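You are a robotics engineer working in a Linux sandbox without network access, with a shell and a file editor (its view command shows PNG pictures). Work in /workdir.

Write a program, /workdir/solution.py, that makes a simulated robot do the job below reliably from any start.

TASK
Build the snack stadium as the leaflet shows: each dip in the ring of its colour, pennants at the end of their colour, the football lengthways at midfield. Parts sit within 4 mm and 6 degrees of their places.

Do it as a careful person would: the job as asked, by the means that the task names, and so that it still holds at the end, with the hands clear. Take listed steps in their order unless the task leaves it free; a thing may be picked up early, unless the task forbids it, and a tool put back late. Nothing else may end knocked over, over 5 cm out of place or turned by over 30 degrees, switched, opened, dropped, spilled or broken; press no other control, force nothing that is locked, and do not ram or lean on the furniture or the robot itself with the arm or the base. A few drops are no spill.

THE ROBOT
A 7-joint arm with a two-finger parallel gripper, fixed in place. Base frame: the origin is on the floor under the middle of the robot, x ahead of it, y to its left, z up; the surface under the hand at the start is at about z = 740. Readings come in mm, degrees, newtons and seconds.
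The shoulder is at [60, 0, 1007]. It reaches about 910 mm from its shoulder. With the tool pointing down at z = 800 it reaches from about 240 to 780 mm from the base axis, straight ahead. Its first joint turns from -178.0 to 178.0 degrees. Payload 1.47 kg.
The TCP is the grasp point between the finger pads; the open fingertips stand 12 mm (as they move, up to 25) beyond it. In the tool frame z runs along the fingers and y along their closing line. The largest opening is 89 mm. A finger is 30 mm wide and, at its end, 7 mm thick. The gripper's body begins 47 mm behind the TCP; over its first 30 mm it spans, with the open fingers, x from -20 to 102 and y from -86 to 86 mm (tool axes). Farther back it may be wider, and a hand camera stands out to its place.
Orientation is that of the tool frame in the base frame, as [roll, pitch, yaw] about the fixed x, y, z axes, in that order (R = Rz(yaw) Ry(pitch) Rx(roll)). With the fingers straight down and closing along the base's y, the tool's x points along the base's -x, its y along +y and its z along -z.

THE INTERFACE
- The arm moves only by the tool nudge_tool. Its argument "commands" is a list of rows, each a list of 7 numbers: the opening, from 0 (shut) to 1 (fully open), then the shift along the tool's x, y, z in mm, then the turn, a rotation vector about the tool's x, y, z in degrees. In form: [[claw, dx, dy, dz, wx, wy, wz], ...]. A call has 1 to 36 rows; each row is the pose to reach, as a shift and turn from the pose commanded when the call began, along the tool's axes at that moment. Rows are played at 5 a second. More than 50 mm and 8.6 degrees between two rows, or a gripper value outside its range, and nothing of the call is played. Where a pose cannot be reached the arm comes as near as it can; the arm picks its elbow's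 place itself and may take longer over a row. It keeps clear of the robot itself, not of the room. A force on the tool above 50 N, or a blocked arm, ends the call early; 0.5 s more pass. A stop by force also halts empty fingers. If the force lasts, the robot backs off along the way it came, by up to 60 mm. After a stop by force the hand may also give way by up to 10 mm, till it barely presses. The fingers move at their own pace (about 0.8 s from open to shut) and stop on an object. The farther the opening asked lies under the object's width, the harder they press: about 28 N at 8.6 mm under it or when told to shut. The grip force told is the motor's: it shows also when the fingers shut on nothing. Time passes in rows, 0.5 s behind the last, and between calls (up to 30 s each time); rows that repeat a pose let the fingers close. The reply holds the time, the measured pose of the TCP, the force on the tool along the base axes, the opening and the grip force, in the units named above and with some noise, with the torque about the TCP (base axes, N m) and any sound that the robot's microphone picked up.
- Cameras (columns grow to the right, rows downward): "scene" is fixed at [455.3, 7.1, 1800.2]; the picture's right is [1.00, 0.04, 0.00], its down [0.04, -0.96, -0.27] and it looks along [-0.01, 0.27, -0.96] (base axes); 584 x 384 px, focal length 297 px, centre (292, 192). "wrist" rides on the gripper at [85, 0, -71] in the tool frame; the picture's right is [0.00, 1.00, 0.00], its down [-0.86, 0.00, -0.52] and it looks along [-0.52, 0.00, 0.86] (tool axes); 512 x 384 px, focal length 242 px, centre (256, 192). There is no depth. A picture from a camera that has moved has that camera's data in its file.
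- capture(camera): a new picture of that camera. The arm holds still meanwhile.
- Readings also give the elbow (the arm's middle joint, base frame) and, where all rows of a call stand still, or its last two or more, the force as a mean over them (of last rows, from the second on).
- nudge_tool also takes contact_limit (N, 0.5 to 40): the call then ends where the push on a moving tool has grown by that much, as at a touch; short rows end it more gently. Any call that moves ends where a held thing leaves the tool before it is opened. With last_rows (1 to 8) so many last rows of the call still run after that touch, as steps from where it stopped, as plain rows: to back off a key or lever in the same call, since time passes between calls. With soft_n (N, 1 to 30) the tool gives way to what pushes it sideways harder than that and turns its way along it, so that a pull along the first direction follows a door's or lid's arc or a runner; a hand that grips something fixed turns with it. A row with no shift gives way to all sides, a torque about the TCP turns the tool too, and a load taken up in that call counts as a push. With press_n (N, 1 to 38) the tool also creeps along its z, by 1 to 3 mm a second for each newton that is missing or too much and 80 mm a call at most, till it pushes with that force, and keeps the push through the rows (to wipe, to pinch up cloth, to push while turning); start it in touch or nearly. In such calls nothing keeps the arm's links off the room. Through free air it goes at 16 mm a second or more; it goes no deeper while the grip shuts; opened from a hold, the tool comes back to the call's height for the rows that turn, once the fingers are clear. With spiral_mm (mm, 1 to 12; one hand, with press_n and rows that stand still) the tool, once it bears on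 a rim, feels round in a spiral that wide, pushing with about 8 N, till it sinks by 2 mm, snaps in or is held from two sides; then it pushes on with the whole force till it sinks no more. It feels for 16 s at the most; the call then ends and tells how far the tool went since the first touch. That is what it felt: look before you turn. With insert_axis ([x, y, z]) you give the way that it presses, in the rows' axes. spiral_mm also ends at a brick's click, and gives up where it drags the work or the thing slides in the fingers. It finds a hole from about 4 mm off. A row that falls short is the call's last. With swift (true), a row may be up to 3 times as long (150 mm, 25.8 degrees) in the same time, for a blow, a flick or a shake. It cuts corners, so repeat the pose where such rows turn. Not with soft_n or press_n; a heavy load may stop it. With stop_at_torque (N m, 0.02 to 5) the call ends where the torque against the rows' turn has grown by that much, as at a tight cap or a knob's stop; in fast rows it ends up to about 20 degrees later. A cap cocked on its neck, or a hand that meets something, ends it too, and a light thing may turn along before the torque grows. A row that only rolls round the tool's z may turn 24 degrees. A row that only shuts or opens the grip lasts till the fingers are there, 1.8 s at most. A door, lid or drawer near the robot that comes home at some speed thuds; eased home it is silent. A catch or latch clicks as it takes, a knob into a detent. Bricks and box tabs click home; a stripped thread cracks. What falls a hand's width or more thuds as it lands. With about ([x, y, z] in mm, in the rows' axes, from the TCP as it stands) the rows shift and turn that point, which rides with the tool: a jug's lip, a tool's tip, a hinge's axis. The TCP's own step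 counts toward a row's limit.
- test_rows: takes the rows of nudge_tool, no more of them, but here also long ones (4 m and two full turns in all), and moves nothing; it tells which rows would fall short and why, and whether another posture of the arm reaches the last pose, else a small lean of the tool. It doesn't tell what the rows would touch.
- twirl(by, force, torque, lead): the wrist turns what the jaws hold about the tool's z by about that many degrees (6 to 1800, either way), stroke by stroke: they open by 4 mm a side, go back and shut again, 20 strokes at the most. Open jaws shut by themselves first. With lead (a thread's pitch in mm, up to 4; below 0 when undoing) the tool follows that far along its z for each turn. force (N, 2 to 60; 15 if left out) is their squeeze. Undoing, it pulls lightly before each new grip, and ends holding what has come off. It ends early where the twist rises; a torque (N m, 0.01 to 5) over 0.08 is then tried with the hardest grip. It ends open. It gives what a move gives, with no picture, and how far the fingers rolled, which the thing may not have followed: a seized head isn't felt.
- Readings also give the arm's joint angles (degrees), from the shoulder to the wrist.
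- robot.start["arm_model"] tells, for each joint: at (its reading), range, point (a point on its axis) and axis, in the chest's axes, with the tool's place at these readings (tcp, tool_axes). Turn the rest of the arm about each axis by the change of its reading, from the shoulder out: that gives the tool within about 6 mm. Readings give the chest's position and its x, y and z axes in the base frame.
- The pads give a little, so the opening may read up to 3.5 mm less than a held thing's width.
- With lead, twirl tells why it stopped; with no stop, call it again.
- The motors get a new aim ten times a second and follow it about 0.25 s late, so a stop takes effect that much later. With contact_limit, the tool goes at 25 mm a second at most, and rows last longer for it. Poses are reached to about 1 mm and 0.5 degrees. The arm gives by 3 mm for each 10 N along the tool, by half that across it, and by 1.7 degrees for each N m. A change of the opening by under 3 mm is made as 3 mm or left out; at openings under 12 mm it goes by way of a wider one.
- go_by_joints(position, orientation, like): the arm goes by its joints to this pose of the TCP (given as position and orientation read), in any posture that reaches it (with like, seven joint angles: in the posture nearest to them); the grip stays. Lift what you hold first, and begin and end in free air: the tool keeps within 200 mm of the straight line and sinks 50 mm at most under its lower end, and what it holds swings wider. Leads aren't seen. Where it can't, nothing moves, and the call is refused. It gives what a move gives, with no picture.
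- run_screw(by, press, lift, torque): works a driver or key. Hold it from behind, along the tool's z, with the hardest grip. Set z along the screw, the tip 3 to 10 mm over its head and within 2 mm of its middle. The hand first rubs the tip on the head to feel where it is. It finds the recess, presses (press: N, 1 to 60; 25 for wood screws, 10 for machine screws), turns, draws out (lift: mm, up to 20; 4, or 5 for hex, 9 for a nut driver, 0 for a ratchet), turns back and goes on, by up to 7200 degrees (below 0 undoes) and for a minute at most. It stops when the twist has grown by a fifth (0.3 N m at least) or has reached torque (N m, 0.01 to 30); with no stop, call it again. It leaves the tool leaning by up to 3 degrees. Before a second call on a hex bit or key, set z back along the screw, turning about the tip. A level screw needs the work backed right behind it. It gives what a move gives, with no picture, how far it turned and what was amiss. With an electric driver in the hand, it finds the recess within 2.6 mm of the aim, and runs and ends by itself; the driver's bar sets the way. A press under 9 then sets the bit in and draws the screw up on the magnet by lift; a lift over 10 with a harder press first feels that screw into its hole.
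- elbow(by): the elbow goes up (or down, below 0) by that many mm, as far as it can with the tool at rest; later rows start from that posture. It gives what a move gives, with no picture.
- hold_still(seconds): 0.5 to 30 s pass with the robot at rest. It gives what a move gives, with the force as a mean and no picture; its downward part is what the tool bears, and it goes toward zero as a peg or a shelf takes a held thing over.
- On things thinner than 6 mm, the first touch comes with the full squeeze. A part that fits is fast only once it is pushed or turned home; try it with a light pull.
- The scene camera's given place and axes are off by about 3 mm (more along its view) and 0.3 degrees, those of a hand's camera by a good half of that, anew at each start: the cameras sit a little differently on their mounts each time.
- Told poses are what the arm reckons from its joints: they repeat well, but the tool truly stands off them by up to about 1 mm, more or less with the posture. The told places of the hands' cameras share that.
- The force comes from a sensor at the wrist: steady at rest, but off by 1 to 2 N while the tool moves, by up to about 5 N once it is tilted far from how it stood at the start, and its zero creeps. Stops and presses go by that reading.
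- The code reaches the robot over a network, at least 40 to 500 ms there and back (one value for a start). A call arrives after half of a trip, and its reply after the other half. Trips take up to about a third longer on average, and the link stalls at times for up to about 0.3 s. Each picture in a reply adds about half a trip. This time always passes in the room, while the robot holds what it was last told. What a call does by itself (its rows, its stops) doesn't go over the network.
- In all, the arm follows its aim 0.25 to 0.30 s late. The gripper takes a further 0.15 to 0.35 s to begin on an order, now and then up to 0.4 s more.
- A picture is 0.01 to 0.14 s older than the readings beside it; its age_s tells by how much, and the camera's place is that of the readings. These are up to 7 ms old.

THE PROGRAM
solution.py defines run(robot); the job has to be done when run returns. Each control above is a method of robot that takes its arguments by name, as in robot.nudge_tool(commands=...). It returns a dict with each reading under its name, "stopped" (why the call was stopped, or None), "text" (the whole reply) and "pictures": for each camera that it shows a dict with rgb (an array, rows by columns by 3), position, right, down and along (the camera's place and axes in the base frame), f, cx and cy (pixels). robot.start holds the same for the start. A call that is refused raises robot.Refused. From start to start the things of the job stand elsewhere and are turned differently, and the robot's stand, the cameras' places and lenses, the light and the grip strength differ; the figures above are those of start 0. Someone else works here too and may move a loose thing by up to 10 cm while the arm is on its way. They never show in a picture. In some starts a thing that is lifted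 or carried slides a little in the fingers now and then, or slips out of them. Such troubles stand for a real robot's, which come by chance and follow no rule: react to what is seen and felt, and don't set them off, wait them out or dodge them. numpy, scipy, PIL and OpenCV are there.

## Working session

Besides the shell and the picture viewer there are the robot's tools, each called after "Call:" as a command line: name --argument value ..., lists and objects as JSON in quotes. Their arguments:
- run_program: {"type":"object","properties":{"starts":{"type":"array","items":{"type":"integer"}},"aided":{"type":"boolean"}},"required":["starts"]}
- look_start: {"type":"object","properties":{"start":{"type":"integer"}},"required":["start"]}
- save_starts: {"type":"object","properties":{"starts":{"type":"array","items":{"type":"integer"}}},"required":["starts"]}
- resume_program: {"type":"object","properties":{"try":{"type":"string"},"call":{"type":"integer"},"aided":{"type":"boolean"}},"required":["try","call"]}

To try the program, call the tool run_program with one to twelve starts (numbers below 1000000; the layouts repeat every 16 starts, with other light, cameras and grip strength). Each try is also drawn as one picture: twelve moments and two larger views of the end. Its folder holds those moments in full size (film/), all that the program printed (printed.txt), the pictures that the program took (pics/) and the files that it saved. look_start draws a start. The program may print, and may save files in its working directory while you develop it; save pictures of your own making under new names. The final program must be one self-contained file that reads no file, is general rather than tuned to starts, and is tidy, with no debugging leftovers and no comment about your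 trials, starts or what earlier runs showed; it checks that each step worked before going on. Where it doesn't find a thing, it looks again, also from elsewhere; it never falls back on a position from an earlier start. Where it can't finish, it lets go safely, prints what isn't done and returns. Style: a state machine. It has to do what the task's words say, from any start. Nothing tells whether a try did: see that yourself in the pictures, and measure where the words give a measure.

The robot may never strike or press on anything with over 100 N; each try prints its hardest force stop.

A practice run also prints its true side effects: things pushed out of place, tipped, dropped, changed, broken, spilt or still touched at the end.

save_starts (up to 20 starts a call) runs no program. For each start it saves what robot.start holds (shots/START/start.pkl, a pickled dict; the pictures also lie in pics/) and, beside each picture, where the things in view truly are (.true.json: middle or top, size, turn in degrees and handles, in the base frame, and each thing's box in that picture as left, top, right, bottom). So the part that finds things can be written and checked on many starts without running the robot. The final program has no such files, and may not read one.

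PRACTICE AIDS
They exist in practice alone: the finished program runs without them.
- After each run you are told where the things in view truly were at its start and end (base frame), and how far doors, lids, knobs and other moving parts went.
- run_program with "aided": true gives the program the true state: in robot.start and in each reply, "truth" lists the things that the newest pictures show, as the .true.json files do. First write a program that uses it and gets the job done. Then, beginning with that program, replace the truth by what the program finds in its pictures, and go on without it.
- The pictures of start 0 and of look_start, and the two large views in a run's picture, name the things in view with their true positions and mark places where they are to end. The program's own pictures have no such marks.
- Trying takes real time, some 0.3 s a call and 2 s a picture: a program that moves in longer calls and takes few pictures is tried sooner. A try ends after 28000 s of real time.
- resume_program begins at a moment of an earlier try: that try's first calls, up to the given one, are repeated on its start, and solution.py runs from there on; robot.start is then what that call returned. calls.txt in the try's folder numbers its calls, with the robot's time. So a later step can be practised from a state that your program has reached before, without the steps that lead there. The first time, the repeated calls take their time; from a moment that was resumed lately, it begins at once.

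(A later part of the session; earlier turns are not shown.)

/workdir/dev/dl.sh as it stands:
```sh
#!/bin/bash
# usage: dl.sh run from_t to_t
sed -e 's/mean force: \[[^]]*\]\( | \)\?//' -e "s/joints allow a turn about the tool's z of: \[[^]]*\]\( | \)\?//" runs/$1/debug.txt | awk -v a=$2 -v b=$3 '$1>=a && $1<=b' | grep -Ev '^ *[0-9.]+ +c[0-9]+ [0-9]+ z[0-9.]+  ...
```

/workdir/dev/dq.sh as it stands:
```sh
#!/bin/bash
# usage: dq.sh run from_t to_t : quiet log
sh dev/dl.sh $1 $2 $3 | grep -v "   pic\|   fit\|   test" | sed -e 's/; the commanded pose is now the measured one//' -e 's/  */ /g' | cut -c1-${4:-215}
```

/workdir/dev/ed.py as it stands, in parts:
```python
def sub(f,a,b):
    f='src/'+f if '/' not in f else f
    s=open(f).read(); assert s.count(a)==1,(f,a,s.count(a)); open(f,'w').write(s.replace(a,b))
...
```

```bash
cd /workdir && sed -n 331,640p src/h_job.py; cat dev/harness.py tmp/stop3.py tmp/drop2.py
```

```text
        views, heading = list(ALL_ROUND), bearing(thing.at[:3, 2]) - bearing(thing.centre - self.arm.shoulder)
        for spin in (wrap(heading), wrap(heading + 180)) if thing.tumbled and thing.kind is TOWER else ():
            views.append((spin, (-20, -8)) if abs(spin) < 110 else (wrap(spin + 180), (64, 52)))
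        pictures = self.look_around(thing.centre, 300 if thing.kind in WALLS else 240, views)
        found, _ = world.measure(thing, thing.at, pictures, (2, 2, 2, 0.3, 0.3, 3))
        seated = found.support > 0.65 and any(self.misplacement(thing, slot)[0] < 8 for slot in self.slots if slot.kind is thing.kind)
        at = found.at if seated else world.hunt(thing, pictures, thing.centre, 25, thing.at)
        if at is None:
            thing.lose()
        else:
            thing.put(at)
            self.book(thing)
        return State.CHOOSE

    def choose(self):
        """Take the next open seat of the leaflet's first unfinished step, and a part and grip for it."""
        world = self.world
        if self.arm.wound and not self.at_home:
            return State.UNWIND
        if any(thing.unsure for thing in world.things):
            return State.EXAMINE
        if any(thing.last_seen is not None for thing in world.lost()):
            return State.SEARCH if self.searches < 20 else State.FINISH
        waiting = self.open_slots()
        if not waiting:
            return State.INSPECT
        slots = [slot for slot in waiting if slot.step == waiting[0].step and slot.attempts < MOST_ATTEMPTS]
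        things = [thing for thing in world.things
                  if thing.at is not None and thing.slot is None and any(slot.kind is thing.kind for slot in slots)]
        for self.plan in self.options(things, slots):
            if self.feasible():
                return State.APPROACH
        return State.FINISH if self.at_home else State.UNWIND

    def unwind(self):
        """Bring the arm into its plain posture, high over the table, from where it reaches the most."""
        arm = self.arm
        self.home = arm.unpolar(np.r_[arm.polar(arm.aim)[0], 400, self.world.table + 340, 0, 0, 0])
        with suppress(Interrupted):
            arm.play(self.way_to(self.home, over=220))
        arm.straighten(self.home)
        return State.CHOOSE

    def approach(self):
        """Come down around the part in stages, and look at each whether all is still as it was."""
        arm, world, plan = self.arm, self.world, self.plan
        arm.claw, back = plan.pick.opening, shift(0, 0, -plan.pick.back)
        top = apply(plan.thing.at, plan.thing.shape.corners)[:, 2].max()
        low = top + 15 - apply(self.pick_pose() @ back, self.bulk())[:, 2].min()
        self.travel(self.pick_pose() @ back)
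        if level(arm.aim) and arm.joints[5] < 10:
            raise Interrupted("the wrist would hang too low")
        for stage in [(low, back)] + [(0, back)] * bool(plan.pick.back) + [(0, np.eye(4)), None]:
            self.watch(arm.look(), plan.thing.at[:3, 3])
            if any(thing.last_seen is not None for thing in world.lost()):
                return self.withdraw()
            if stage is not None:
                if crowding(world.terrain(plan.thing), raised(self.pick_pose(), 0.5), plan.grip, plan.pick.opening) == np.inf:
                    plan.slot.attempts += 0.25
                    return self.withdraw()
                self.lower(raised(self.pick_pose(), stage[0]) @ stage[1])
        distance, angle = gap(arm.at, self.pick_pose())
        if distance > 4 or angle > 5:
            plan.slot.attempts += 0.25
            return self.withdraw()
        return State.GRASP

    def withdraw(self):
        """Draw the open hand back out of a pick that it can't rise from."""
        depth = self.plan.pick.back + (inv(self.pick_pose()) @ self.arm.aim)[2, 3]
        if self.plan.pick.back and 1 < depth and gap(self.arm.aim, self.pick_pose())[0] < self.plan.pick.back:
            self.arm.settle(straight(self.arm.aim, self.arm.aim @ shift(0, 0, -depth), 12))
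        return State.CHOOSE

    def grasp(self):
        arm, plan = self.arm, self.plan
        plan.slot.attempts += 0.5 if plan.grip.makeshift else 1
        self.source = plan.thing.at @ plan.pick.turned
        self.lain.append(plan.thing.at)
        if plan.thing.kind in WALLS and plan.grip.width > 50:
            self.feel_for_floor()
        offset = apply(inv(arm.at), apply(self.source, plan.grip.tool[:3, 3]))
        self.held = shift(offset[0], 0, offset[2]) @ inv(plan.grip.tool)
        arm.set_jaws(max(0, plan.grip.width - plan.thing.kind.squeeze))
        self.check_grip()
        self.tries = 0
        offset = (inv(self.target()) @ self.source)[:3, 3]
        seated = plan.rest is None and norm(offset[:2]) < 3 and offset[2] < plan.thing.kind.entry - 3
        if seated and plan.thing.kind in (GOAL, TOWER, *WALLS):
            return State.INSERT
        if arm.play(straight(arm.aim, raised(arm.aim, 30), 10), touch=5):
            self.failed_picks.append(self.pick_pose())
            self.give_up_part()
            return State.SET_DOWN
        self.check_grip()
        return State.CARRY

    def carry(self):
        self.travel(self.place_pose())
        self.check_grip()
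        return State.ALIGN if self.plan.rest is None else State.SET_DOWN

    def align(self):
        """Measure part and seat in one picture, first from high up and then from just over the seat."""
        arm, world, kind = self.arm, self.world, self.plan.thing.kind
        for height in (kind.entry + (30 if kind in WALLS else 12), None):
            picture = arm.look()
            self.measure_held(picture)
            if world.confirm(world.board, [picture]) is False:
                return self.give_up_part()
            for thing in self.bearers():
                world.confirm(thing, [picture])
            if height is not None:
                self.lower(self.place_pose(height))
                self.check_grip()
        return State.INSERT

    def start_wall(self):
        """Feed the end under the camera into its slot, push it home there, and tip the other end into its own.

        An end that lands on its tower shows in the torque, and the wall's place in the hand is corrected by it.
        """
        arm, kind, seat = self.arm, self.plan.thing.kind, self.target()
        half = kind.shape.corners[:, 0].max()

        def tool(near, far, along, end=1, sway=0.0):
            pitch, yaw = np.degrees(np.array([far - near, end * sway]) / (2 * half))
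            wall = seat @ shift(along, sway / 2, kind.entry + (near + far) / 2) @ turn("z", yaw) @ turn("y", pitch)
            return wall @ inv(self.held)

        stages = [((16, 30, -2), (-6, 8, -2), 1), ((-6, 8, 0.5), (-6, -6, 1.1), -1), ((-6, -6, 0.3), (-14, -14, 0.3), -1)]
        arm.settle(straight(arm.aim, tool(*stages[0][0]), 5))
        free = np.r_[arm.force, arm.torque]
        sways = min(1 + 0.3 * self.tries, 2.2) * np.sin(np.arange(26) * np.pi / 3) * (np.arange(26) < 18)
        for start, goal, end in stages:
            way = [tool(*place, end, sway) for place, sway in zip(np.linspace(start, goal, len(sways)), sways)]
            jammed = arm.play(straight(arm.aim, way[0], 1) + way + way[-1:], touch=7)
            force, torque = (np.r_[arm.force, arm.torque] - free).reshape(2, 3) @ seat[:3, :3]
            if jammed:
                self.held = self.held @ shift(2, 0, 0)
                return False
            if abs(torque[1]) > 0.2 and force[2] > 1.3:
                end = -np.sign(torque[1])
                corner, pads = apply(inv(seat) @ arm.at @ self.held, (end * half, 0, 0)), apply(inv(self.held), PADS)
                pivot = np.degrees((corner[2] - kind.entry + 0.5) / (corner[0] - pads[0]))
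                self.held = self.held @ about(pads, turn("y", pivot)) @ shift(2.5 * end, 0, 0)
                return False
        return True

    def height_over(self, seat):
        return (self.arm.at @ self.held - seat)[2, 3]

    def entered(self, seat, depth):
        """Whether the held part is over the seat and lower than depth."""
        x, y, z = (inv(seat) @ self.arm.at @ self.held)[:3, 3]
        return z < depth and np.hypot(x, y) < 8

    def feel_in(self, seat, entry):
        """Set the part down lightly on spots ever farther round the aim, till it sinks in. An early touch shows that it has slid."""
        arm = self.arm
        heading = bearing(np.cross(UP, arm.aim[:3, 1]))
        for k in [0, *range(6 * self.tries - 5, 6 * self.tries + 1)]:
            spot = apply(turn("z", heading), apply(turn("z", 137.5 * k), (np.sqrt(k), 0, 0)) * (1.1, 0.75, 0))
            lifted = raised(arm.aim, max(0, entry + 6 - self.height_over(seat)))
            arm.settle(straight(arm.aim, lifted, 5) + straight(lifted, shift(*spot) @ raised(seat, entry + 6) @ inv(self.held), 5))
            arm.press(6, 2)
            self.check_grip()
            if self.height_over(seat) < entry - 4:
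                return self.entered(seat, entry)
            if self.height_over(seat) > entry + 1.5:
                self.held = inv(arm.at) @ raised(arm.at @ self.held, entry - self.height_over(seat))
        return False

    def press_home(self, seat):
        for newtons in (8, 12, 18):
            self.arm.press(newtons, 1.5 + max(0, self.height_over(seat)) / 14)
            self.check_grip()
            if self.height_over(seat) < 3:
                break
        self.arm.press(3, 1.6)

    def insert(self):
        """Put the part into its seat; where it won't go in, lift it and aim anew."""
        arm, kind, seat = self.arm, self.plan.thing.kind, self.target()
        self.tries += 1
        if kind.entry < 10:
            arm.play(straight(arm.aim, self.place_pose(-2), 6), kind.press)
            arm.rest()
            self.check_grip()
        elif self.entered(seat, kind.entry) or (self.start_wall() if kind in WALLS else self.feel_in(seat, kind.entry)):
            self.press_home(seat)
        if self.entered(seat, np.clip(kind.entry - 5, 2.5, 24)):
            return State.RELEASE
        if arm.play(straight(arm.aim, raised(arm.aim, kind.entry + 22 - self.height_over(seat)), 8), touch=5 + arm.force[2].clip(0)):
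            return State.RELEASE
        return State.ALIGN if self.tries < 5 else self.give_up_part()

    def let_go(self):
        """Open the hand and draw it up clear of the part."""
        arm, thing, stance = self.arm, self.plan.thing, self.plan.place
        thing.put(arm.at @ self.held, unsure=True)
        self.held = None
        arm.set_jaws(stance.opening)
        top, clear = apply(thing.at, thing.shape.corners)[:, 2].max(), arm.aim @ shift(0, 0, -stance.back)
        arm.settle(straight(arm.aim, clear, 10) + straight(clear, raised(clear, max(0, top + 30 - apply(clear, self.bulk())[:, 2].min())), 15))

    def release(self):
        self.let_go()
        return State.VERIFY

    def verify(self):
        """Look whether the part stands where it should, or else where it was let go; if not, it remains to be examined."""
        world, thing = self.world, self.plan.thing
        picture = self.arm.look()
        world.confirm(world.board, [picture])
        found, paint = world.measure(thing, self.target(), [picture], (2, 2, 0.5, 0.3, 0.3, 3))
        if found.support < 0.7:
            other = world.measure(thing, thing.at, [picture], (2, 2, 2, 0.3, 0.3, 3))
            found, paint = other if other[0].support > found.support + 0.15 else (found, paint)
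        if found.support > (0.75 if thing.kind in WALLS or paint < 0.25 else 0.6):
            thing.put(found.at, world.board)
            self.book(thing)
        return State.CHOOSE

    def set_down(self):
        """Lower the held part onto its resting place till it is borne."""
        arm, rest = self.arm, self.target()
        for height in (35, 10):
            self.measure_held(arm.look())
            if self.height_over(rest) > height and arm.play(straight(arm.aim, self.place_pose(height), 12) + [self.place_pose(height)] * 3, 4):
                break
        else:
            arm.play(straight(arm.aim, self.place_pose(-5), 3), 2.5)
        if self.height_over(rest) > 5 and rest[2, 2] > 0.99:
            self.press_home(rest)
        self.let_go()
        return State.CHOOSE

    def recover(self):
        """Back away upward, and carry on with the part if it is still in the hand."""
        arm = self.arm
        arm.rest()
        if self.held is not None and not self.gripping():
            self.plan.thing.put(arm.at @ self.held)
            self.plan.thing.lose()
            self.held = None
            arm.set_jaws(self.plan.pick.opening)
        if self.held is None and self.plan is not None and self.plan.thing.seen is not None:
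            self.withdraw()
        arm.settle(straight(arm.aim, self.above(arm.aim, self.terrain()), 15))
        if self.held is None:
            return State.CHOOSE
        self.tries += 1
        return State.CARRY if self.tries < 3 else self.give_up_part()

    def inspect(self):
        """Look the finished stadium over from all sides; a part that seems out of place is examined and done again."""
        world = self.world
        self.inspections += 1
        pictures = self.look_around(apply(world.board.at, (0, 0, DECK)), 330, FROM_ABOVE)
        for picture in pictures:
            world.anchor(picture)
        for thing in world.things:
            if thing.slot:
                found, _ = world.measure(thing, thing.at, pictures, (2, 2, 1, 0.3, 0.3, 3))
                thing.put(found.at, world.board)
                distance, angle = self.misplacement(thing, thing.slot)
                if found.count > 40 and found.support < 0.55 or distance > 1.4 * thing.kind.tolerance or angle > 5.5:
                    thing.slot, thing.unsure = None, True
        return State.CHOOSE if self.open_slots() and self.inspections < 3 else State.FINISH

    def finish(self):
        """Put down what is still in the hand, and lift the hand clear."""
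        arm = self.arm
        if self.held is not None:
            lowest = apply(arm.aim, self.bulk())[:, 2].min()
            arm.play(straight(arm.aim, raised(arm.aim, self.world.table - lowest), 6), 3)
            self.let_go()
        arm.settle(straight(arm.aim, self.above(arm.aim, self.terrain())))
        return State.END

    def report(self):
        for slot in self.open_slots():
            print("Not done:", slot)
        if not self.open_slots():
            print("The snack stadium is built.")


def run(robot):
    Job(robot).work()
# ---- development harness
import pickle as _pk, time as _tm, traceback as _tb
np.set_printoptions(precision=2, suppress=True, linewidth=200)
_LOG=[]; _ST={'state':'','job':None,'t':0}; _out=open('debug.txt','w')
def _p(*a): print('%6.1f'%_ST['t'],*a,file=_out,flush=True)
class _R:
    def __init__(s,r): s.r=r; s.start=r.start; s.Refused=r.Refused; s.n=0
    def __getattr__(s,name):
        def call(**kw):
            a=getattr(s.r,name)(**kw); s.n+=1; _ST['t']=a.get('time',_ST['t']); j=_ST['job']
            if name=='capture':
                c=a['pictures'][kw['camera']]
                _LOG.append(dict(kind='pic',n=s.n,t=_ST['t'],state=_ST['state'],shot=dict(c,rgb=cv2.imencode('.png',c['rgb'])[1]),truth=a.get('truth'),pos=j.arm.at[:3,3],opening=j.arm.opening,mount=j.arm.mount,told=j.arm.told_mount,held=j.held,table=j.world.table,
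                    cur=j.world.things.index(j.plan.thing) if j.plan else None,things=[(t.kind.name,t.at,t.slot is not None) for t in j.world.things]))
                _p('   pic',len(_LOG)-1,'call',s.n)
            elif name=='test_rows':
                if a.get('would fall short'): _p('   test:',a['text'][:200])
            elif name=='nudge_tool':
                extra=[l for l in a['text'].split('\n') if l.split(':')[0] not in('time','position','orientation','ft_force','ft_torque','opening','grasp_force','joint angles','elbow','chest position','chest axes','mean force',"joints allow a turn about the tool's z of")]
                if _ST['state'] in('insert','grasp','release','set_down') or extra:
                    e=''
                    if j.held is not None and _ST['state'] in('insert','set_down'):
                        T=pose(a['position'],Rotation.from_euler('xyz',a['orientation'],degrees=True).as_matrix()); e=untwist(inv(j.target())@T@j.held)
                        e=str(e)+' F%s M%s'%(j.target()[:3,:3].T@a['ft_force'],j.target()[:3,:3].T@a['ft_torque'])
                    else: e='z%.1f F%s M%s'%(a['position'][2],a['ft_force'],a['ft_torque'])
                    _p('   c%d'%s.n,len(kw['commands']),''.join(k[:2]+str(round(v,1)) for k,v in kw.items() if k not in('commands','insert_axis')),e,'w%.1f g%.0f'%(a['opening'],a['grasp_force']),' | '.join(extra).replace('the force on the tool changed by as much as was asked; the commanded pose now lies on the row\'s line, as far along as the tool got','TOUCH')[:250])
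            return a
        return call
import copy as _cp, os as _os
_SN={}
def _snap(j,name):
    W=j.world; pl=j.plan; ix=W.things.index
    if j.arm.robot.n not in _SN or name not in('finish',): _SN[j.arm.robot.n]=dict(state=name,aim=j.arm.aim,claw=j.arm.claw,mount=j.arm.mount,told=j.arm.told_mount,shoulder=j.arm.shoulder,ground=W.ground,middle=W.middle,
      things=[(None if t.base is None else ix(t.base),t.local,t.last_seen,None if t.slot is None else j.slots.index(t.slot)) for t in W.things],
      plan=None if pl is None else (ix(pl.thing),j.slots.index(pl.slot),(pl.grip.tool,pl.grip.width,pl.grip.cost),vars(pl.pick),vars(pl.place),pl.grip.makeshift,pl.rest),unsure=[t.unsure for t in W.things],footprints=W.footprints,held=j.held,source=j.source,calibrated=j.calibrated,rack=[T for _,T in W.rack])
def _restore(robot,d):
    st=dict(robot.start); st.update(d['start']); robot=_R(robot); robot.start=dict(d['start'],**{k:v for k,v in robot.start.items() if k not in('pictures','arm_model')}); robot.n=d['n']
    j=Job(robot); W=j.world; j.arm.aim,j.arm.claw,j.arm.mount,j.arm.told_mount,j.arm.shoulder=d['aim'],d['claw'],d['mount'],d['told'],d['shoulder']; W.ground,W.middle=d['ground'],d['middle']
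    for t,(b,l,s,k) in zip(W.things,d['things']): t.base,t.local,t.last_seen,t.slot=None if b is None else W.things[b],l,s,None if k is None else j.slots[k]
    if d['plan']: a,b,g,p,q,m,r=(*d['plan'],False,None)[:7]; j.plan=Plan(0,W.things[a],j.slots[b],Grip(*g,m),Stance(**p),Stance(**q),r)
    for t,u in zip(W.things,d.get('unsure',[])): t.unsure=u
    W.footprints=d.get('footprints') or d['feet']
    W.rack=[(RACK_BAY,T) for T in d.get('rack',[])]; j.held,j.source,j.calibrated,j.surveys=d['held'],d['source'],d['calibrated'],1; _ST['job']=j
    return j
_STOP=lambda j,name: False
def _wrap(name):
    f=getattr(Job,name)
    def g(self):
        _snap(self,name)
        if _STOP(self,name): return State.END
        _ST['state']=name; _ST['job']=self; t0=_tm.process_time(); _p(name.upper(),'call',self.arm.robot.n,*([np.round(self.arm.joints).astype(int)] if name in('choose','unwind','release') else [])); r=f(self); pl=self.plan
        if name=='choose' and r is State.APPROACH:
            _p('  ',pl.slot,'cost %.1f grip %.1f pick %.1f place %.1f open %d/%d'%(pl.cost,pl.grip.cost,pl.pick.cost,pl.place.cost,pl.pick.opening,pl.place.opening),'at',pl.grip.tool[:3,3],'w',round(pl.grip.width),'REST %s u%s'%(pl.rest[:3,3].round(),pl.rest[:3,2]) if pl.rest is not None else '','back',pl.pick.back,pl.place.back,'pick',self.arm.polar(self.pick_pose()).round(),'place',self.arm.polar(self.target()@pl.grip.tool).round(),'cpu %.1f'%(_tm.process_time()-t0))
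        if name in('survey','search','locate'): _p('   lost',[t.kind.name for t in self.world.lost()],'cpu %.1f'%(_tm.process_time()-t0))
        if name=='calibrate': _p('   mount',untwist(self.arm.mount),'table',self.world.table)
        if name=='verify' and pl.thing.at is not None: _p('   placed',pl.thing.kind.name,untwist(inv(self.world.board.at@pl.slot.seat@pl.place.turned)@pl.thing.at),'OK' if pl.thing.slot else 'BAD')
        if name=='inspect':
            for t in self.world.things:
                if t.slot: _p('   final',t.kind.name,np.round(self.misplacement(t,t.slot),1))
        return r
    setattr(Job,name,g)
for _s in State:
    if _s is not State.END: _wrap(_s.name.lower())
_measure=World.measure
def _m(self,thing,start,*a,**k):
    f,p=_measure(self,thing,start,*a,**k); j=_ST['job']
    if _ST['state'] not in('survey','locate') and (f.count>=25 and f.support<.45 or _ST['state'] in('verify','align','inspect','search') or j.plan and thing is j.plan.thing): _p('     fit',thing.kind.name,'s%.2f p%.2f n%d'%(f.support,p,f.count),untwist(inv(start)@f.at))
    return f,p
World.measure=_m
_mh=Job.measure_held
def _h(self,picture):
    k=self.plan.thing.kind; h=self.held; r=_mh(self,picture); f=fit(k.shape,picture.tool@h,[picture],(1,.6,1,.2,.5,k.wobble),frame=picture.tool,reaches=(3,2,1.5,1.5)); _p('     held s%.2f n%d'%(f.support,f.count),untwist(inv(picture.tool)@f.at@inv(h)),'SLID %s'%untwist(inv(h)@self.held) if max(gap(h,self.held))>.01 else ''); return r
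Job.measure_held=_h
_hunt=World.hunt
def _hu(self,thing,pictures,point,spread,guess=None):
    t0=_tm.process_time(); T=_hunt(self,thing,pictures,point,spread,guess)
    _p('     hunt',thing.kind.name,spread,'pics',len(pictures),None if T is None else '%s u%s marks %s'%((T@thing.shape.middle)[:3,3].round(1),T[:3,2],np.round([mark_match(thing.shape,T@w,pictures,self.bodies(thing)) for w in thing.kind.twins[:2]],2)),'cpu %.0f'%(_tm.process_time()-t0),[(np.round(q['centre'],1).tolist(),q.get('tilt')) for q in (_LOG[-1]['truth'] or []) if T is not None and norm(q['centre']-(T@thing.shape.middle)[:3,3])<25]); return T
World.hunt=_hu
_print=print
def print(*a,**k):
    if 'file' not in k: _p('!!',*a)
    _print(*a,**k)
def run(robot):
    try:
        if '_RESUME' in globals(): j=_restore(robot,_RESUME); _go(j,State[_RESUME['state'].upper()])
        else: Job(_R(robot)).work()
    except Exception: print(_tb.format_exc())
    finally: _pk.dump(_LOG,open('log.pkl','wb')); _pk.dump(_SN,open('snaps.pkl','wb'))
def _go(j,state): j.work(state)
_STOP=lambda j,name: _ST['t']>3600
# scripted drops early in the carry
_P=globals().get('_P',{'dip':.08,'post':.3,'football':.4,'tower':.15,'wall':.2,'scoreboard':.4,'pennant':.2}); _G={}
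_c0=Job.carry
def _carry(self):
    arm,plan=self.arm,self.plan
    rng=_G.setdefault('rng',np.random.default_rng(int(abs(arm.robot.start['position'][0])*10)+globals().get('_SEED',0)))
    if plan.slot.attempts==1 and self.tries==0 and plan.rest is None and self.source[2,2]>.99 and rng.random()<_P.get(plan.thing.kind.name.split()[-1],0):
        way=spaced(arm.aim,self.way_to(self.place_pose())); k=int(rng.integers(0,11)); way=([arm.aim]*3 if k==0 else way[:k+3]); rows=arm.rows(way)
        for r in rows[max(0,k-2):]: r[0]=min(1,(plan.grip.width+22)/89)
        _ST['state']='carry'; _p('!! SCRIPTED DROP',plan.thing.kind.name,k)
        arm.read(arm.robot.nudge_tool(commands=rows)); arm.aim=arm.at; arm.claw=rows[-1][0]*89
        raise Interrupted('scripted')
    return _c0(self)
Job.carry=_carry
```

```bash
cd /workdir && cat tmp/cov.py tmp/st.py dev/resume.py dev/ds.sh tmp/sum.py && ls runs | tail -20
```

```text
import sys,glob; sys.path.insert(0,'dev')
from lib import *
import sol
done=set()
for run in sorted(glob.glob('runs/02[67]*')+glob.glob('runs/03[012]*'),reverse=True):
    run=run[5:]; lay=int(run.split('start')[1])%16
    if lay in done: continue
    try: S=snaps(run)
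    except Exception: continue
    stages={}
    for n in sorted(S):
        d=S[n]
        if d['state']=='approach' and d['plan'] and 11<=d['plan'][1]<=14: stages.setdefault(sum(t[3] is not None for t in d['things']),n)
    if len(stages)<4: continue
    done.add(lay); out=[]
    for n in stages.values():
        j=job(run,n); W=j.world; t=j.plan.thing; kind=t.kind; slots=[s for s in j.open_slots() if s.kind is kind]
        ter=W.terrain(t); t0=time.process_time(); P=[p for _,p in perches(j.arm,W,ter,kind,slots)]; t1=time.process_time()
        at=W.level(flat(*W.free_spots(ter,j.arm.shoulder)[0][1],0,30),3)@turn('x',90)@inv(kind.shape.middle); t.put(at)
        R=[p for p in islice(rightings(j.arm,W,t,slots),60) if p.rest[2,3]>W.table+50]
        out.append('%d/%d(%.0f) r%d(%.0f) %.0f+%.0fs'%(len(P[0]),len(P[1]),min([p[0] for p in P[0]]+[99]),len(R),min([p.cost for p in R]+[99]),t1-t0,time.process_time()-t1))
    print(lay,out,flush=True)
_STOP=lambda j,name: name=='choose' and (_ST['t']>_RESUME.setdefault('t0',_ST['t'] or 1e9)+600 or j.plan is not None and _RESUME['things'][j.world.things.index(j.plan.thing)][3] is None and j.plan.thing.slot is not None and j.arm.robot.n>_RESUME['n']) if _ST['t'] else False
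Job.report=lambda s: None
"""usage: resume.py RUN CALL [extra.py]: builds solution.py that carries on from that snapshot"""
import sys,pickle,base64,zlib,re; sys.path.insert(0,'dev'); import build, numpy as np
run,n=sys.argv[1],int(sys.argv[2]); d=pickle.load(open(f'runs/{run}/snaps.pkl','rb'))[n]
s=pickle.load(open('shots/0/start.pkl','rb'))
s={k:v for k,v in s.items() if k!='truth'}
for c in s['pictures'].values(): c['rgb']=np.zeros_like(c['rgb'])
from lib import feet
if not d.get('footprints'): d['feet']=feet(run)
d['start']=s; d['n']=n
t=build.text()+'\n\n'+open('dev/harness.py').read()+'\nimport base64,zlib\n_RESUME=_pk.loads(zlib.decompress(base64.b64decode(%r)))\n'%base64.b64encode(zlib.compress(pickle.dumps(d)))
for f in sys.argv[3:]: t+='\n'+open(f).read()
open('solution.py','w').write(t); compile(t,'solution.py','exec'); print('resume',d['state'],n)
#!/bin/bash
# usage: ds.sh run t0 t1 [width]: plans, hunts and troubles only
sh dev/dq.sh $1 $2 $3 ${4:-200} | grep " the .* at (\|hunt\|!!\|placed\|lost\|UNWIND" | sed -e 's/ on the board//' -e 's/ grip .* open/ open/' -e 's/ cpu [0-9.]*//'
import sys,re,glob; sys.path.insert(0,'dev')
from lib import *
# per run: events, true in-hand deviations
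for run in sorted(glob.glob('runs/'+sys.argv[1]+'*'),key=lambda r:int(r.split('start')[1])):
    run=run[5:]; T=open(f'runs/{run}/debug.txt').read().split('\n'); print('==',run,T[-2][:60]); cur=''
    for l in T:
        if ' on the board cost' in l: cur=l.split('the ')[1].split(' on')[0]
        if re.search('!! |SLID|BAD|SEARCH|PUT_BACK|SURVEY call [1-9]|REORIENT',l) and 'Not done' not in l and 'is built' not in l or re.search(r'lost \[.+\]',l) and 'board' not in l and len(l)<150: print('  ',cur,'|',re.sub(' +',' ',l)[:130])
    ins=[l for l in T if 'INSERT call' in l]; print('   inserts',len(ins),'spirals',sum('sp4' in l for l in T),'final',max([tuple(map(float,re.findall(r'[\d.]+',l.split('[')[1]))) for l in T if '   final' in l] or [0]))
    try: L=log(run)
    except Exception: continue
    for i,e in enumerate(L):
        if e['held'] is not None and e['truth']:
            n=e['things'][e['cur']][0]; p=lpic(e); W=p.tool@e['held']; m=(W@KINDS[n].shape.middle)[:3,3]
            c=[t for t in e['truth'] if n.split()[-1] in t['name'] and norm(t['centre']-m)<40]
            if c:
                t=min(c,key=lambda t:norm(t['centre']-m)); d=(t['centre']-m)@p.tool[:3,:3]; tl=np.degrees(np.arccos(W[2,2].clip(-1,1)))
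                if norm(d)>3.5 or abs(t.get('tilt',0)-tl)>2.5: print('   true in hand: pic',i,'t',e['t'],n,d.round(1),'tilt',t.get('tilt'),'vs %.1f'%tl)
030_start9
031_start16
031_start17
031_start18
031_start19
031_start20
031_start21
032_start16
032_start17
032_start21
032_start22
032_start23
032_start24
033_start17
034_start17
035_start17
036_start17
037_start17
038_start17
039_start17
```

```bash
cd /workdir && PYTHONPATH=dev python -c "
from ed import *
sub('src/g_plan.py','arm.shoulder[:2]) > 0.7:','arm.shoulder[:2]) > 0.45:')
" && cat dev/lib.py | head -30 && (python tmp/cov.py > tmp/cov.out 2>&1 &) ; sleep 5; sh dev/ds.sh 032_start24 0 4000 170 | tail -22; python dev/resume.py 032_start24 493 tmp/st.py
```

```text
import sys,pickle,time; sys.path.insert(0,'dev'); sys.path.insert(0,'tmp')
import build
open('tmp/sol.py','w').write(build.text())
from sol import *
from sv import RUN,load,sheet,crop
np.set_printoptions(precision=2,suppress=True,linewidth=170)
def pic(c,mount=np.eye(4),name=''):
    return Picture(c) if c['rgb'].shape[1]!=512 else Picture(c,mount,c['at'],c['opening'])
def draw(p,bodies,others=(),box=None,k=2,gain=1.3,pad=12,maxs=640):
    uvs=[visible_edges(s,T,p,[b for b in list(bodies)+list(others) if b[1] is not T])[1] for s,T in bodies]; uv=np.concatenate(uvs)
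    if box=='auto' and len(uv):
        lo=np.maximum(uv.min(0)-pad,0).astype(int); hi=(uv.max(0)+pad).astype(int); k=min(8,maxs/(hi-lo).max())
    else: lo=np.array([0,0]); hi=np.array(p.image.shape[1::-1])
    im=np.clip(p.image[lo[1]:hi[1],lo[0]:hi[0],::-1]*gain,0,255).astype(np.uint8); im=cv2.resize(im,None,fx=k,fy=k,interpolation=cv2.INTER_CUBIC)
    for u in (uv-lo+.5)*k-.5: cv2.circle(im,tuple(np.round(u).astype(int)),1 if k>1.5 else 0,(255,0,255),-1)
    return im
def dims(make,par,free,views,reaches=(3,2,1.5,1.5,1.2),refit=None):
    """views: list of [pictures, T, others]; refit: spread for the pose of each view"""
    par=dict(par)
    for reach in reaches:
        s=make(**par); S=[make(**dict(par,**{k:par[k]+1e-3})) for k in free]; H=np.eye(len(free))*.05; g=np.zeros(len(free)); res=[]
        for v in views:
            if len(v)==3: v.append(v[1])
            if refit is not None: v[1]=fit(s,v[1],v[0],refit,v[2],reaches=(reach,),prior=v[3]).at
            T=v[1]; JJ=[];RR=[];WW=[]
            for p in v[0]:
                pts,uv,n=visible_edges(s,T,p,v[2])
                if not len(pts): continue
                e=apply(inv(T),p.eye); P0=apply(T,s.outline(e)[0]); idx=norm(P0[None]-pts[:,None],axis=2).argmin(1)
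                o,st=nearest_edges(p,uv,n,reach); cols=[]
1184.0 hunt long wall 25 pics 5 [167.9 589.8 767.2] u[-0.86 0.52 -0.03] marks [ 2.38 -2.48] [([169.0, 590.0, 767.0], 90)]
1184.0 the long wall at (0, 110) cost 14.6 open 78/78 at [ 6.18 14.66 29. ] w 58 REST [184. 352. 889.] u[-0.75 0.66 0. ] back 0 0
1280.0 hunt long wall 25 pics 5 [130.3 354.3 836.6] u[-0.56 0.83 -0.05] marks [ 2.3 -2.4] [([130.0, 355.0, 835.0], 92)]
1280.0 the long wall at (0, 110) cost 16.1 open 78/78 at [ 5.05 22.02 29. ] w 58 REST [184. 352. 889.] u[-0.75 0.66 0. ] back 0 0
1376.8 hunt long wall 25 pics 5 None []
1412.9 hunt long wall 70 pics 5 None []
1412.9 hunt long wall 170 pics 5 None []
1412.9 lost ['long wall']
1480.6 lost ['long wall']
1480.6 hunt long wall 250 pics 11 None []
1480.6 lost ['long wall']
1480.6 the short wall at (150, 0) cost 7.6 open 26/26 at [11.89 -0. 57.59] w 6 back 0 0 pick [ 85. 642. 806. -48. 0. -15.] place 
1584.1 placed short wall [-0.25 0.78 -0.05 -0.01 0.02 -0.02] OK
1584.1 the short wall at (-150, 0) cost 6.8 open 26/20 at [13.33 -0. 57.88] w 6 back 0 0 pick [ 87. 673. 806. -50. 0. -8.] place 
1658.3 placed short wall [-0.73 -0.03 -0.05 -0. 0.02 0.37] OK
1658.3 UNWIND call 665 [ 93 5 -23 132 -2 35 23]
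1666.7 !! Not done: the long wall at (0, 110)
1666.7 !! Not done: the scoreboard at (0, 110)
1666.7 !! Not done: the blue pennant at (-150, 110)
1666.7 !! Not done: the orange pennant at (150, 110)
1666.7 !! Not done: the orange pennant at (150, -110)
1666.7 !! Not done: the blue pennant at (-150, -110)
resume choose 493
```

Call:
resume_program --try "032_start24" --call 493 --aided true

```text
start 24: the program ran to its end; ended at 1682 s after 210 calls; force stops 0; side effects: none; picture: runs/040_start24/film.png
truly, at the start (base frame, mm): stadium field middle [335.0, 340.0, 761.0], turned -41.0 degrees; corner tower middle [91.0, 405.0, 778.0], turned 97.0 degrees; corner tower middle [166.0, 481.0, 778.0], turned -52.0 degrees; corner tower middle [360.0, 594.0, 778.0], turned -94.0 degrees; corner tower middle [469.0, 486.0, 778.0], turned 100.0 degrees; long stadium wall middle [161.0, 568.0, 777.0], turned 37.0 degrees; long stadium wall middle [137.0, 600.0, 777.0], turned 37.0 degrees; short stadium wall middle [113.0, 632.0, 777.0], turned 37.0 degrees; short stadium wall middle [89.0, 664.0, 777.0], turned 37.0 degrees; salsa dip middle [501.0, 160.0, 758.0], turned 105.0 degrees; guacamole dip middle [400.0, 61.0, 758.0], turned -74.0 degrees; queso dip middle [545.0, 74.0, 758.0], turned -44.0 degrees; sour cream dip middle [455.0, -3.0, 758.0], turned -127.0 degrees; goal post middle [567.0, 244.0, 792.0], turned 5.0 degrees; goal post middle [658.0, 321.0, 792.0], turned -82.0 degrees; scoreboard middle [627.0, 153.0, 767.0], turned -59.0 degrees
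truly, at the end (base frame, mm): stadium field middle [335.0, 340.0, 761.0], turned -41.0 degrees; corner tower middle [520.0, 323.0, 789.0], turned 49.0 degrees; corner tower middle [149.0, 357.0, 789.0], turned -42.0 degrees; corner tower middle [374.0, 158.0, 789.0], turned -131.0 degrees; corner tower middle [295.0, 522.0, 789.0], turned 137.0 degrees; long stadium wall middle [261.0, 257.0, 781.0], turned 138.0 degrees; long stadium wall middle [407.0, 422.0, 781.0], turned 139.0 degrees; short stadium wall middle [112.0, 632.0, 777.0], turned 37.0 degrees; short stadium wall middle [89.0, 664.0, 777.0], turned 37.0 degrees; salsa dip middle [338.0, 437.0, 770.0], turned 160.0 degrees; guacamole dip middle [431.0, 354.0, 770.0], turned -31.0 degrees; queso dip middle [240.0, 325.0, 770.0], turned 10.0 degrees; sour cream dip middle [333.0, 244.0, 770.0], turned -74.0 degrees; goal post middle [250.0, 415.0, 804.0], turned -42.0 degrees; goal post middle [419.0, 265.0, 804.0], turned -41.0 degrees; scoreboard middle [627.0, 153.0, 767.0], turned -59.0 degrees
Interrupted in APPROACH: the arm fell short
Interrupted in APPROACH: the arm fell short
```

```bash
cd /workdir && sh dev/ds.sh 040_start24 0 4000 230; cat tmp/cov.out
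```

```text
 0.0 the long wall at (0, 110) cost 25.2 open 78/78 at [-1.98 15.79 29. ] w 58 REST [179. 354. 831.] u[-0.92 0.4 0. ] back 0 0 pick [ 80. 602. 783. -20. -1. -15.] place [ 76. 380
1272.3 hunt long wall 25 pics 5 [153. 367. 831.3] u[-0.91 0.41 -0.03] marks [ 3.31 -3.19] [([153.0, 367.0, 830.0], 90)]
1272.3 the long wall at (0, 110) cost 22.6 open 26/15 at [34.95 -0. 65.95] w 6 back 24 0 pick [ 80. 420. 830. -9. -92. 1.] place [ 47. 547. 818. -88. 0. -5.]
1293.6 !! Interrupted in APPROACH: the arm fell short
1297.2 the long wall at (0, 110) cost 24.1 open 78/78 at [ 2.67 9.98 29. ] w 58 REST [177. 345. 831.] u[-0.75 0.66 0. ] back 0 0 pick [ 76. 376. 841. -10. -2. -15.] place [ 76. 374
1387.2 hunt long wall 25 pics 5 [154.9 363.4 831.4] u[-0.75 0.66 -0.03] marks [ 3.23 -3.25] [([155.0, 364.0, 830.0], 90)]
1387.2 the long wall at (0, 110) cost 20.2 open 26/26 at [31.5 -0. 65.13] w 6 back 32 0 pick [ 78. 421. 830. -7. -92. 1.] place [ 47. 547. 817. -89. 0. -22.]
1404.8 !! Interrupted in APPROACH: the arm fell short
1408.3 the long wall at (0, 110) cost 26.8 open 78/78 at [-5.17 8.95 29. ] w 58 REST [178. 363. 831.] u[-0.86 -0.51 -0. ] back 0 0 pick [ 75. 381. 840. -27. -2. 30.] place [ 76. 364
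1491.5 hunt long wall 25 pics 5 [154.3 348.4 830.7] u[-0.86 -0.51 -0.04] marks [ 3.15 -2.97] [([155.0, 348.0, 830.0], 90)]
1491.5 the long wall at (0, 110) cost 25.3 open 78/78 at [ 5.17 8.95 29. ] w 58 REST [359. 186. 830.] u[ 0.75 -0.66 -0. ] back 0 0 pick [ 74. 357. 840. -133. 3. 30.] place [ 2
1585.9 hunt long wall 25 pics 5 [381.9 168.7 831.6] u[ 0.75 -0.66 -0.03] marks [ 2.38 -2.48] [([382.0, 167.0, 830.0], 90)]
1585.9 the long wall at (0, 110) cost 19.2 open 26/26 at [31.5 -0. 65.13] w 6 back 32 0 pick [ 24. 406. 830. 1. 92. 1.] place [ 47. 547. 817. -89. 0. -22.]
1681.3 placed long wall [-0.33 -0.96 -0.09 -0. 0.03 0.05] OK
5 ['16/16(14) r60(26) 3+4s', '18/18(13) r60(26) 3+4s', '18/18(15) r60(28) 3+4s', '23/23(15) r60(28) 3+4s']
1 ['12/12(13) r0(99) 2+2s', '13/13(13) r0(99) 2+2s', '11/11(15) r0(99) 2+2s', '18/18(15) r0(99) 2+2s']
0 ['17/17(13) r60(26) 3+4s', '18/18(13) r60(26) 3+4s', '20/20(15) r54(28) 3+4s', '30/30(15) r36(28) 3+5s']
4 ['16/16(13) r60(26) 3+4s', '26/26(13) r60(25) 3+4s', '23/23(15) r60(28) 4+4s', '33/33(15) r60(28) 3+4s']
3 ['15/15(14) r12(26) 2+3s', '16/16(14) r36(27) 2+3s', '17/17(16) r12(31) 2+3s', '19/19(16) r12(31) 2+3s']
2 ['14/14(13) r60(26) 3+4s', '17/17(14) r60(26) 3+3s', '19/19(15) r60(28) 3+4s', '33/33(15) r60(28) 2+4s']
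9 ['17/17(13) r60(26) 3+4s', '20/20(14) r60(27) 3+4s', '23/23(15) r60(28) 4+5s', '33/33(15) r60(28) 4+5s']
7 ['20/20(13) r60(26) 3+4s', '20/20(13) r60(26) 3+4s', '23/23(15) r54(28) 3+5s', '26/26(15) r60(28) 3+4s']
14 ['14/14(14) r54(26) 3+3s', '15/15(14) r54(26) 3+3s', '16/16(15) r36(28) 3+4s', '23/23(15) r54(28) 2+4s']
13 ['15/15(13) r36(26) 3+4s', '17/17(14) r36(26) 3+4s', '18/18(15) r36(28) 3+5s', '26/26(15) r36(28) 3+4s']
11 ['15/15(14) r60(26) 2+3s', '17/17(14) r60(27) 2+3s', '18/18(16) r60(29) 3+4s', '25/25(15) r60(28) 2+4s']
8 ['13/13(14) r60(27) 3+4s', '14/14(14) r54(27) 3+4s', '15/15(15) r54(29) 3+4s', '22/22(15) r60(29) 3+4s']
6 ['13/13(13) r54(26) 2+2s', '16/16(13) r54(26) 2+2s', '15/15(15) r54(28) 2+3s', '22/22(15) r54(28) 2+3s']
10 ['14/14(13) r12(26) 3+3s', '14/14(14) r12(27) 3+3s', '11/11(16) r12(30) 3+4s', '18/18(15) r36(28) 3+4s']
```

```bash
cd /workdir && sh dev/dl.sh 040_start24 1270 1300 330; sh dev/dl.sh 040_start24 1385 1410 330; sh dev/dl.sh 040_start24 1585 1640 250 | head -30; cat tmp/cov.out | tail -3
```

```text
1272.3    pic 9 call 533
1272.3      fit long wall s0.78 p0.15 n1920 [-0.76  1.05  0.28  0.33 -0.34  0.61]
1272.3      hunt long wall 25 pics 5 [153.  367.  831.3] u[-0.91  0.41 -0.03] marks [ 3.31 -3.19] cpu 6 [([153.0, 367.0, 830.0], 90)]
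1272.3 CHOOSE call 533 [102 -21 -13 127 -10  74 -83]
1272.3    test: would fall short: row 10, 11, 12, 13, 14, 15, 16, 17, 18, 19, 20, 21, 22, 23, 24, 25, 26, 27, 28, 29, 30, 31 (row 10: the arm would meet the robot's body; short by 2.0 mm and 5.0 degrees; another post
1272.3    test: would fall short: row 11, 12, 13, 14, 15, 16, 17, 18, 19, 20, 21, 22, 23, 24, 25 (row 11: the arm would meet the robot's body; short by 2.0 mm and 5.0 degrees; another posture of the arm reaches the l
1272.3    test: would fall short: row 10, 11, 12, 13, 14, 15, 16, 17, 18, 19, 20, 21, 22, 23 (row 10: the arm would meet the robot's body; short by 3.0 mm and 8.0 degrees; another posture of the arm reaches the last 
1272.3    test: would fall short: row 11, 12, 13, 14, 15, 16, 17, 18, 19, 20, 21, 22, 23, 24, 25, 26, 27, 28, 29, 30, 31, 32, 33, 34, 35, 36 (row 11: the arm would meet the robot's body; short by 4.0 mm and 9.0 degre
1272.3    the long wall at (0, 110) on the board cost 22.6 grip 5.6 pick 14.0 place 3.0 open 26/15 at [34.95 -0.   65.95] w 6  back 24 0 pick [ 80. 420. 830.  -9. -92.   1.] place [ 47. 547. 818. -88.   0.  -5.] cpu 5.2
1272.3 APPROACH call 538
1293.6    c539 33  z1009.0 F[-1.4, -0.3, 0.3] M[0.02, -0.02, 0.01] w26.0 g0 out of reach, approached as far as the arm can: row 20 (row 20: the arm would meet the robot's body; short by 1.0 mm and 3.0 degrees)
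1293.6 !! Interrupted in APPROACH: the arm fell short
1293.6 RECOVER call 539
1297.2 CHOOSE call 541 [113  -3   2 132 -62  88  39]
1297.2    test: would fall short: row 2, 3, 4, 5, 6, 7, 8, 9, 10, 11, 12, 13, 14, 15, 16, 17, 18, 19, 20, 21 (row 2: the arm would meet the robot's body; short by 12.0 mm and 7.0 degrees; another posture of the arm r
1297.2    test: would fall short: row 2, 3, 4, 5, 6, 7, 8, 9, 10, 11, 12, 13, 14, 15, 16, 17, 18, 19, 20 (row 2: the arm would meet the robot's body; short by 10.0 mm and 3.0 degrees; another posture of the arm reach
1297.2    test: would fall short: row 2, 3, 4, 5, 6, 7, 8, 9, 10, 11, 12, 13, 14, 15, 16, 17, 18, 19, 20, 21 (row 2: the arm would meet the robot's body; short by 11.0 mm and 6.0 degrees; another posture of the arm r
1297.2    test: would fall short: row 2, 3, 4, 5, 6, 7, 8, 9, 10, 11, 12, 13, 14, 15, 16, 17, 18, 19, 20 (row 2: the arm would meet the robot's body; short by 14.0 mm and 8.0 degrees; another posture of the arm reach
1297.2    test: would fall short: row 2, 3, 4, 5, 6, 7, 8, 9, 10, 11, 12, 13, 14, 15, 16, 17, 18, 19, 20 (row 2: the arm would meet the robot's body; short by 11.0 mm and 6.0 degrees; another posture of the arm reach
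1297.2    test: would fall short: row 2, 3, 4, 5, 6, 7, 8, 9, 10, 11, 12, 13, 14, 15, 16, 17, 18, 19, 20, 21 (row 2: the arm would meet the robot's body; short by 11.0 mm and 6.0 degrees; another posture of the arm r
1297.2    test: would fall short: row 2, 3, 4, 5, 6, 7, 8, 9, 10, 11, 12, 13, 14, 15, 16, 17, 18, 19, 27 (row 2: the arm would meet the robot's body; short by 11.0 mm and 3.0 degrees; another posture of the arm reach
1297.2    test: would fall short: row 2, 3, 4, 5, 6, 7, 8, 9, 10, 11, 12, 13, 14, 15, 16, 17, 18, 19, 20 (row 2: the arm would meet the robot's body; short by 10.0 mm and 3.0 degrees; another posture of the arm reach
1297.2    test: would fall short: row 2, 3, 4, 5, 6, 7, 8, 9, 10, 11, 12, 13, 14, 15, 16, 17, 18, 19, 20 (row 2: the arm would meet the robot's body; short by 12.0 mm and 7.0 degrees; another posture of the arm reach
1297.2    test: would fall short: row 2, 3, 4, 5, 6, 7, 8, 9, 10, 11, 12, 13, 14, 15, 16, 17, 18, 19, 20, 21 (row 2: the arm would meet the robot's body; short by 11.0 mm and 6.0 degrees; another posture of the arm r
1297.2    the long wall at (0, 110) on the board cost 24.1 grip 0.3 pick 1.0 place 1.1 open 78/78 at [ 2.67  9.98 29.  ] w 58 REST [177. 345. 831.] u[-0.75  0.66  0.  ] back 0 0 pick [ 76. 376. 841. -10.  -2. -15.] place [ 76. 374
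1297.2 APPROACH call 552
1387.2    pic 19 call 591
1387.2      fit long wall s0.73 p0.27 n1920 [0.24 0.79 0.07 0.11 0.02 0.28]
1387.2      hunt long wall 25 pics 5 [154.9 363.4 831.4] u[-0.75  0.66 -0.03] marks [ 3.23 -3.25] cpu 5 [([155.0, 364.0, 830.0], 90)]
1387.2 CHOOSE call 591 [141 -31 -44 126 -26  80 -68]
1387.2    the long wall at (0, 110) on the board cost 20.2 grip 5.0 pick 13.9 place 1.4 open 26/26 at [31.5  -0.   65.13] w 6  back 32 0 pick [ 78. 421. 830.  -7. -92.   1.] place [ 47. 547. 817. -89.   0. -22.] cpu 4.5
1387.2 APPROACH call 592
1404.8    c593 33  z1007.7 F[-1.2, -0.4, 0.3] M[0.02, -0.01, 0.03] w26.0 g0 out of reach, approached as far as the arm can: row 21 (row 21: the arm would meet the robot's body; short by 3.0 mm and 7.0 degrees)
1404.8 !! Interrupted in APPROACH: the arm fell short
1404.8 RECOVER call 593
1408.3 CHOOSE call 595 [116  -2  -2 130 -62  89  40]
1408.3    test: would fall short: row 2, 3, 4, 5, 6, 7, 8, 9, 10, 11, 12, 13, 14, 15, 16, 17, 18, 19, 20, 21 (row 2: the arm would meet the robot's body; short by 11.0 mm and 6.0 degrees; another posture of the arm r
1408.3    the long wall at (0, 110) on the board cost 26.8 grip 0.3 pick 1.1 place 1.2 open 78/78 at [-5.17  8.95 29.  ] w 58 REST [178. 363. 831.] u[-0.86 -0.51 -0.  ] back 0 0 pick [ 75. 381. 840. -27.  -2.  30.] place [ 76. 364
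1408.3 APPROACH call 597
1585.9    pic 39 call 675
1585.9      fit long wall s0.75 p0.27 n1917 [ 1.1   0.82 -0.51  0.24 -0.24 -0.19]
1585.9      hunt long wall 25 pics 5 [381.9 168.7 831.6] u[ 0.75 -0.66 -0.03] marks [ 2.38 -2.48] cpu 6 [([382.0, 167.0, 830.0], 90)]
1585.9 CHOOSE call 675 [ -2 -25  15 129  12  75  81]
1585.9    the long wall at (0, 110) on the board cost 19.2 grip 5.0 pick 12.8 place 1.4 open 26/26 at [31.5  -0.   65.13] w 6  back 32 0 pick [ 24. 406. 830.   1.  92.   1.] place [ 47. 547. 817. -89.   0. -22.] cpu 4.7
1585.9 APPROACH call 676
1606.0    pic 40 call 678
1610.4    pic 41 call 681
1620.1    pic 42 call 684
1625.1    pic 43 call 687
1625.1 GRASP call 687
1628.3    c688 4  z830.1 F[1.9, -1.4, 4.3] M[-0.58, -0.31, 0.16] w6.0 g24 
1630.6    c689 5 co5 z860.0 F[2.0, -1.3, 3.5] M[-0.56, -0.29, 0.17] w6.0 g23 
1630.6 CARRY call 689
1638.5 ALIGN call 690
1638.5    pic 44 call 691
1638.5      held s0.80 n92 [-0.27 -0.12  0.07 -0.   -0.09  0.05] 
1638.5      fit board s0.99 p0.71 n210 [-0.01 -0.06  0.44  0.01 -0.   -0.32]
1638.5      fit tower s0.00 p0.00 n0 [ 0. -0.  0.  0. -0.  0.]
1638.5      fit tower s0.95 p0.61 n159 [-0.2   0.03 -0.01  0.02 -0.01  0.19]
8 ['13/13(14) r60(27) 3+4s', '14/14(14) r54(27) 3+4s', '15/15(15) r54(29) 3+4s', '22/22(15) r60(29) 3+4s']
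6 ['13/13(13) r54(26) 2+2s', '16/16(13) r54(26) 2+2s', '15/15(15) r54(28) 2+3s', '22/22(15) r54(28) 2+3s']
10 ['14/14(13) r12(26) 3+3s', '14/14(14) r12(27) 3+3s', '11/11(16) r12(30) 3+4s', '18/18(15) r36(28) 3+4s']
```

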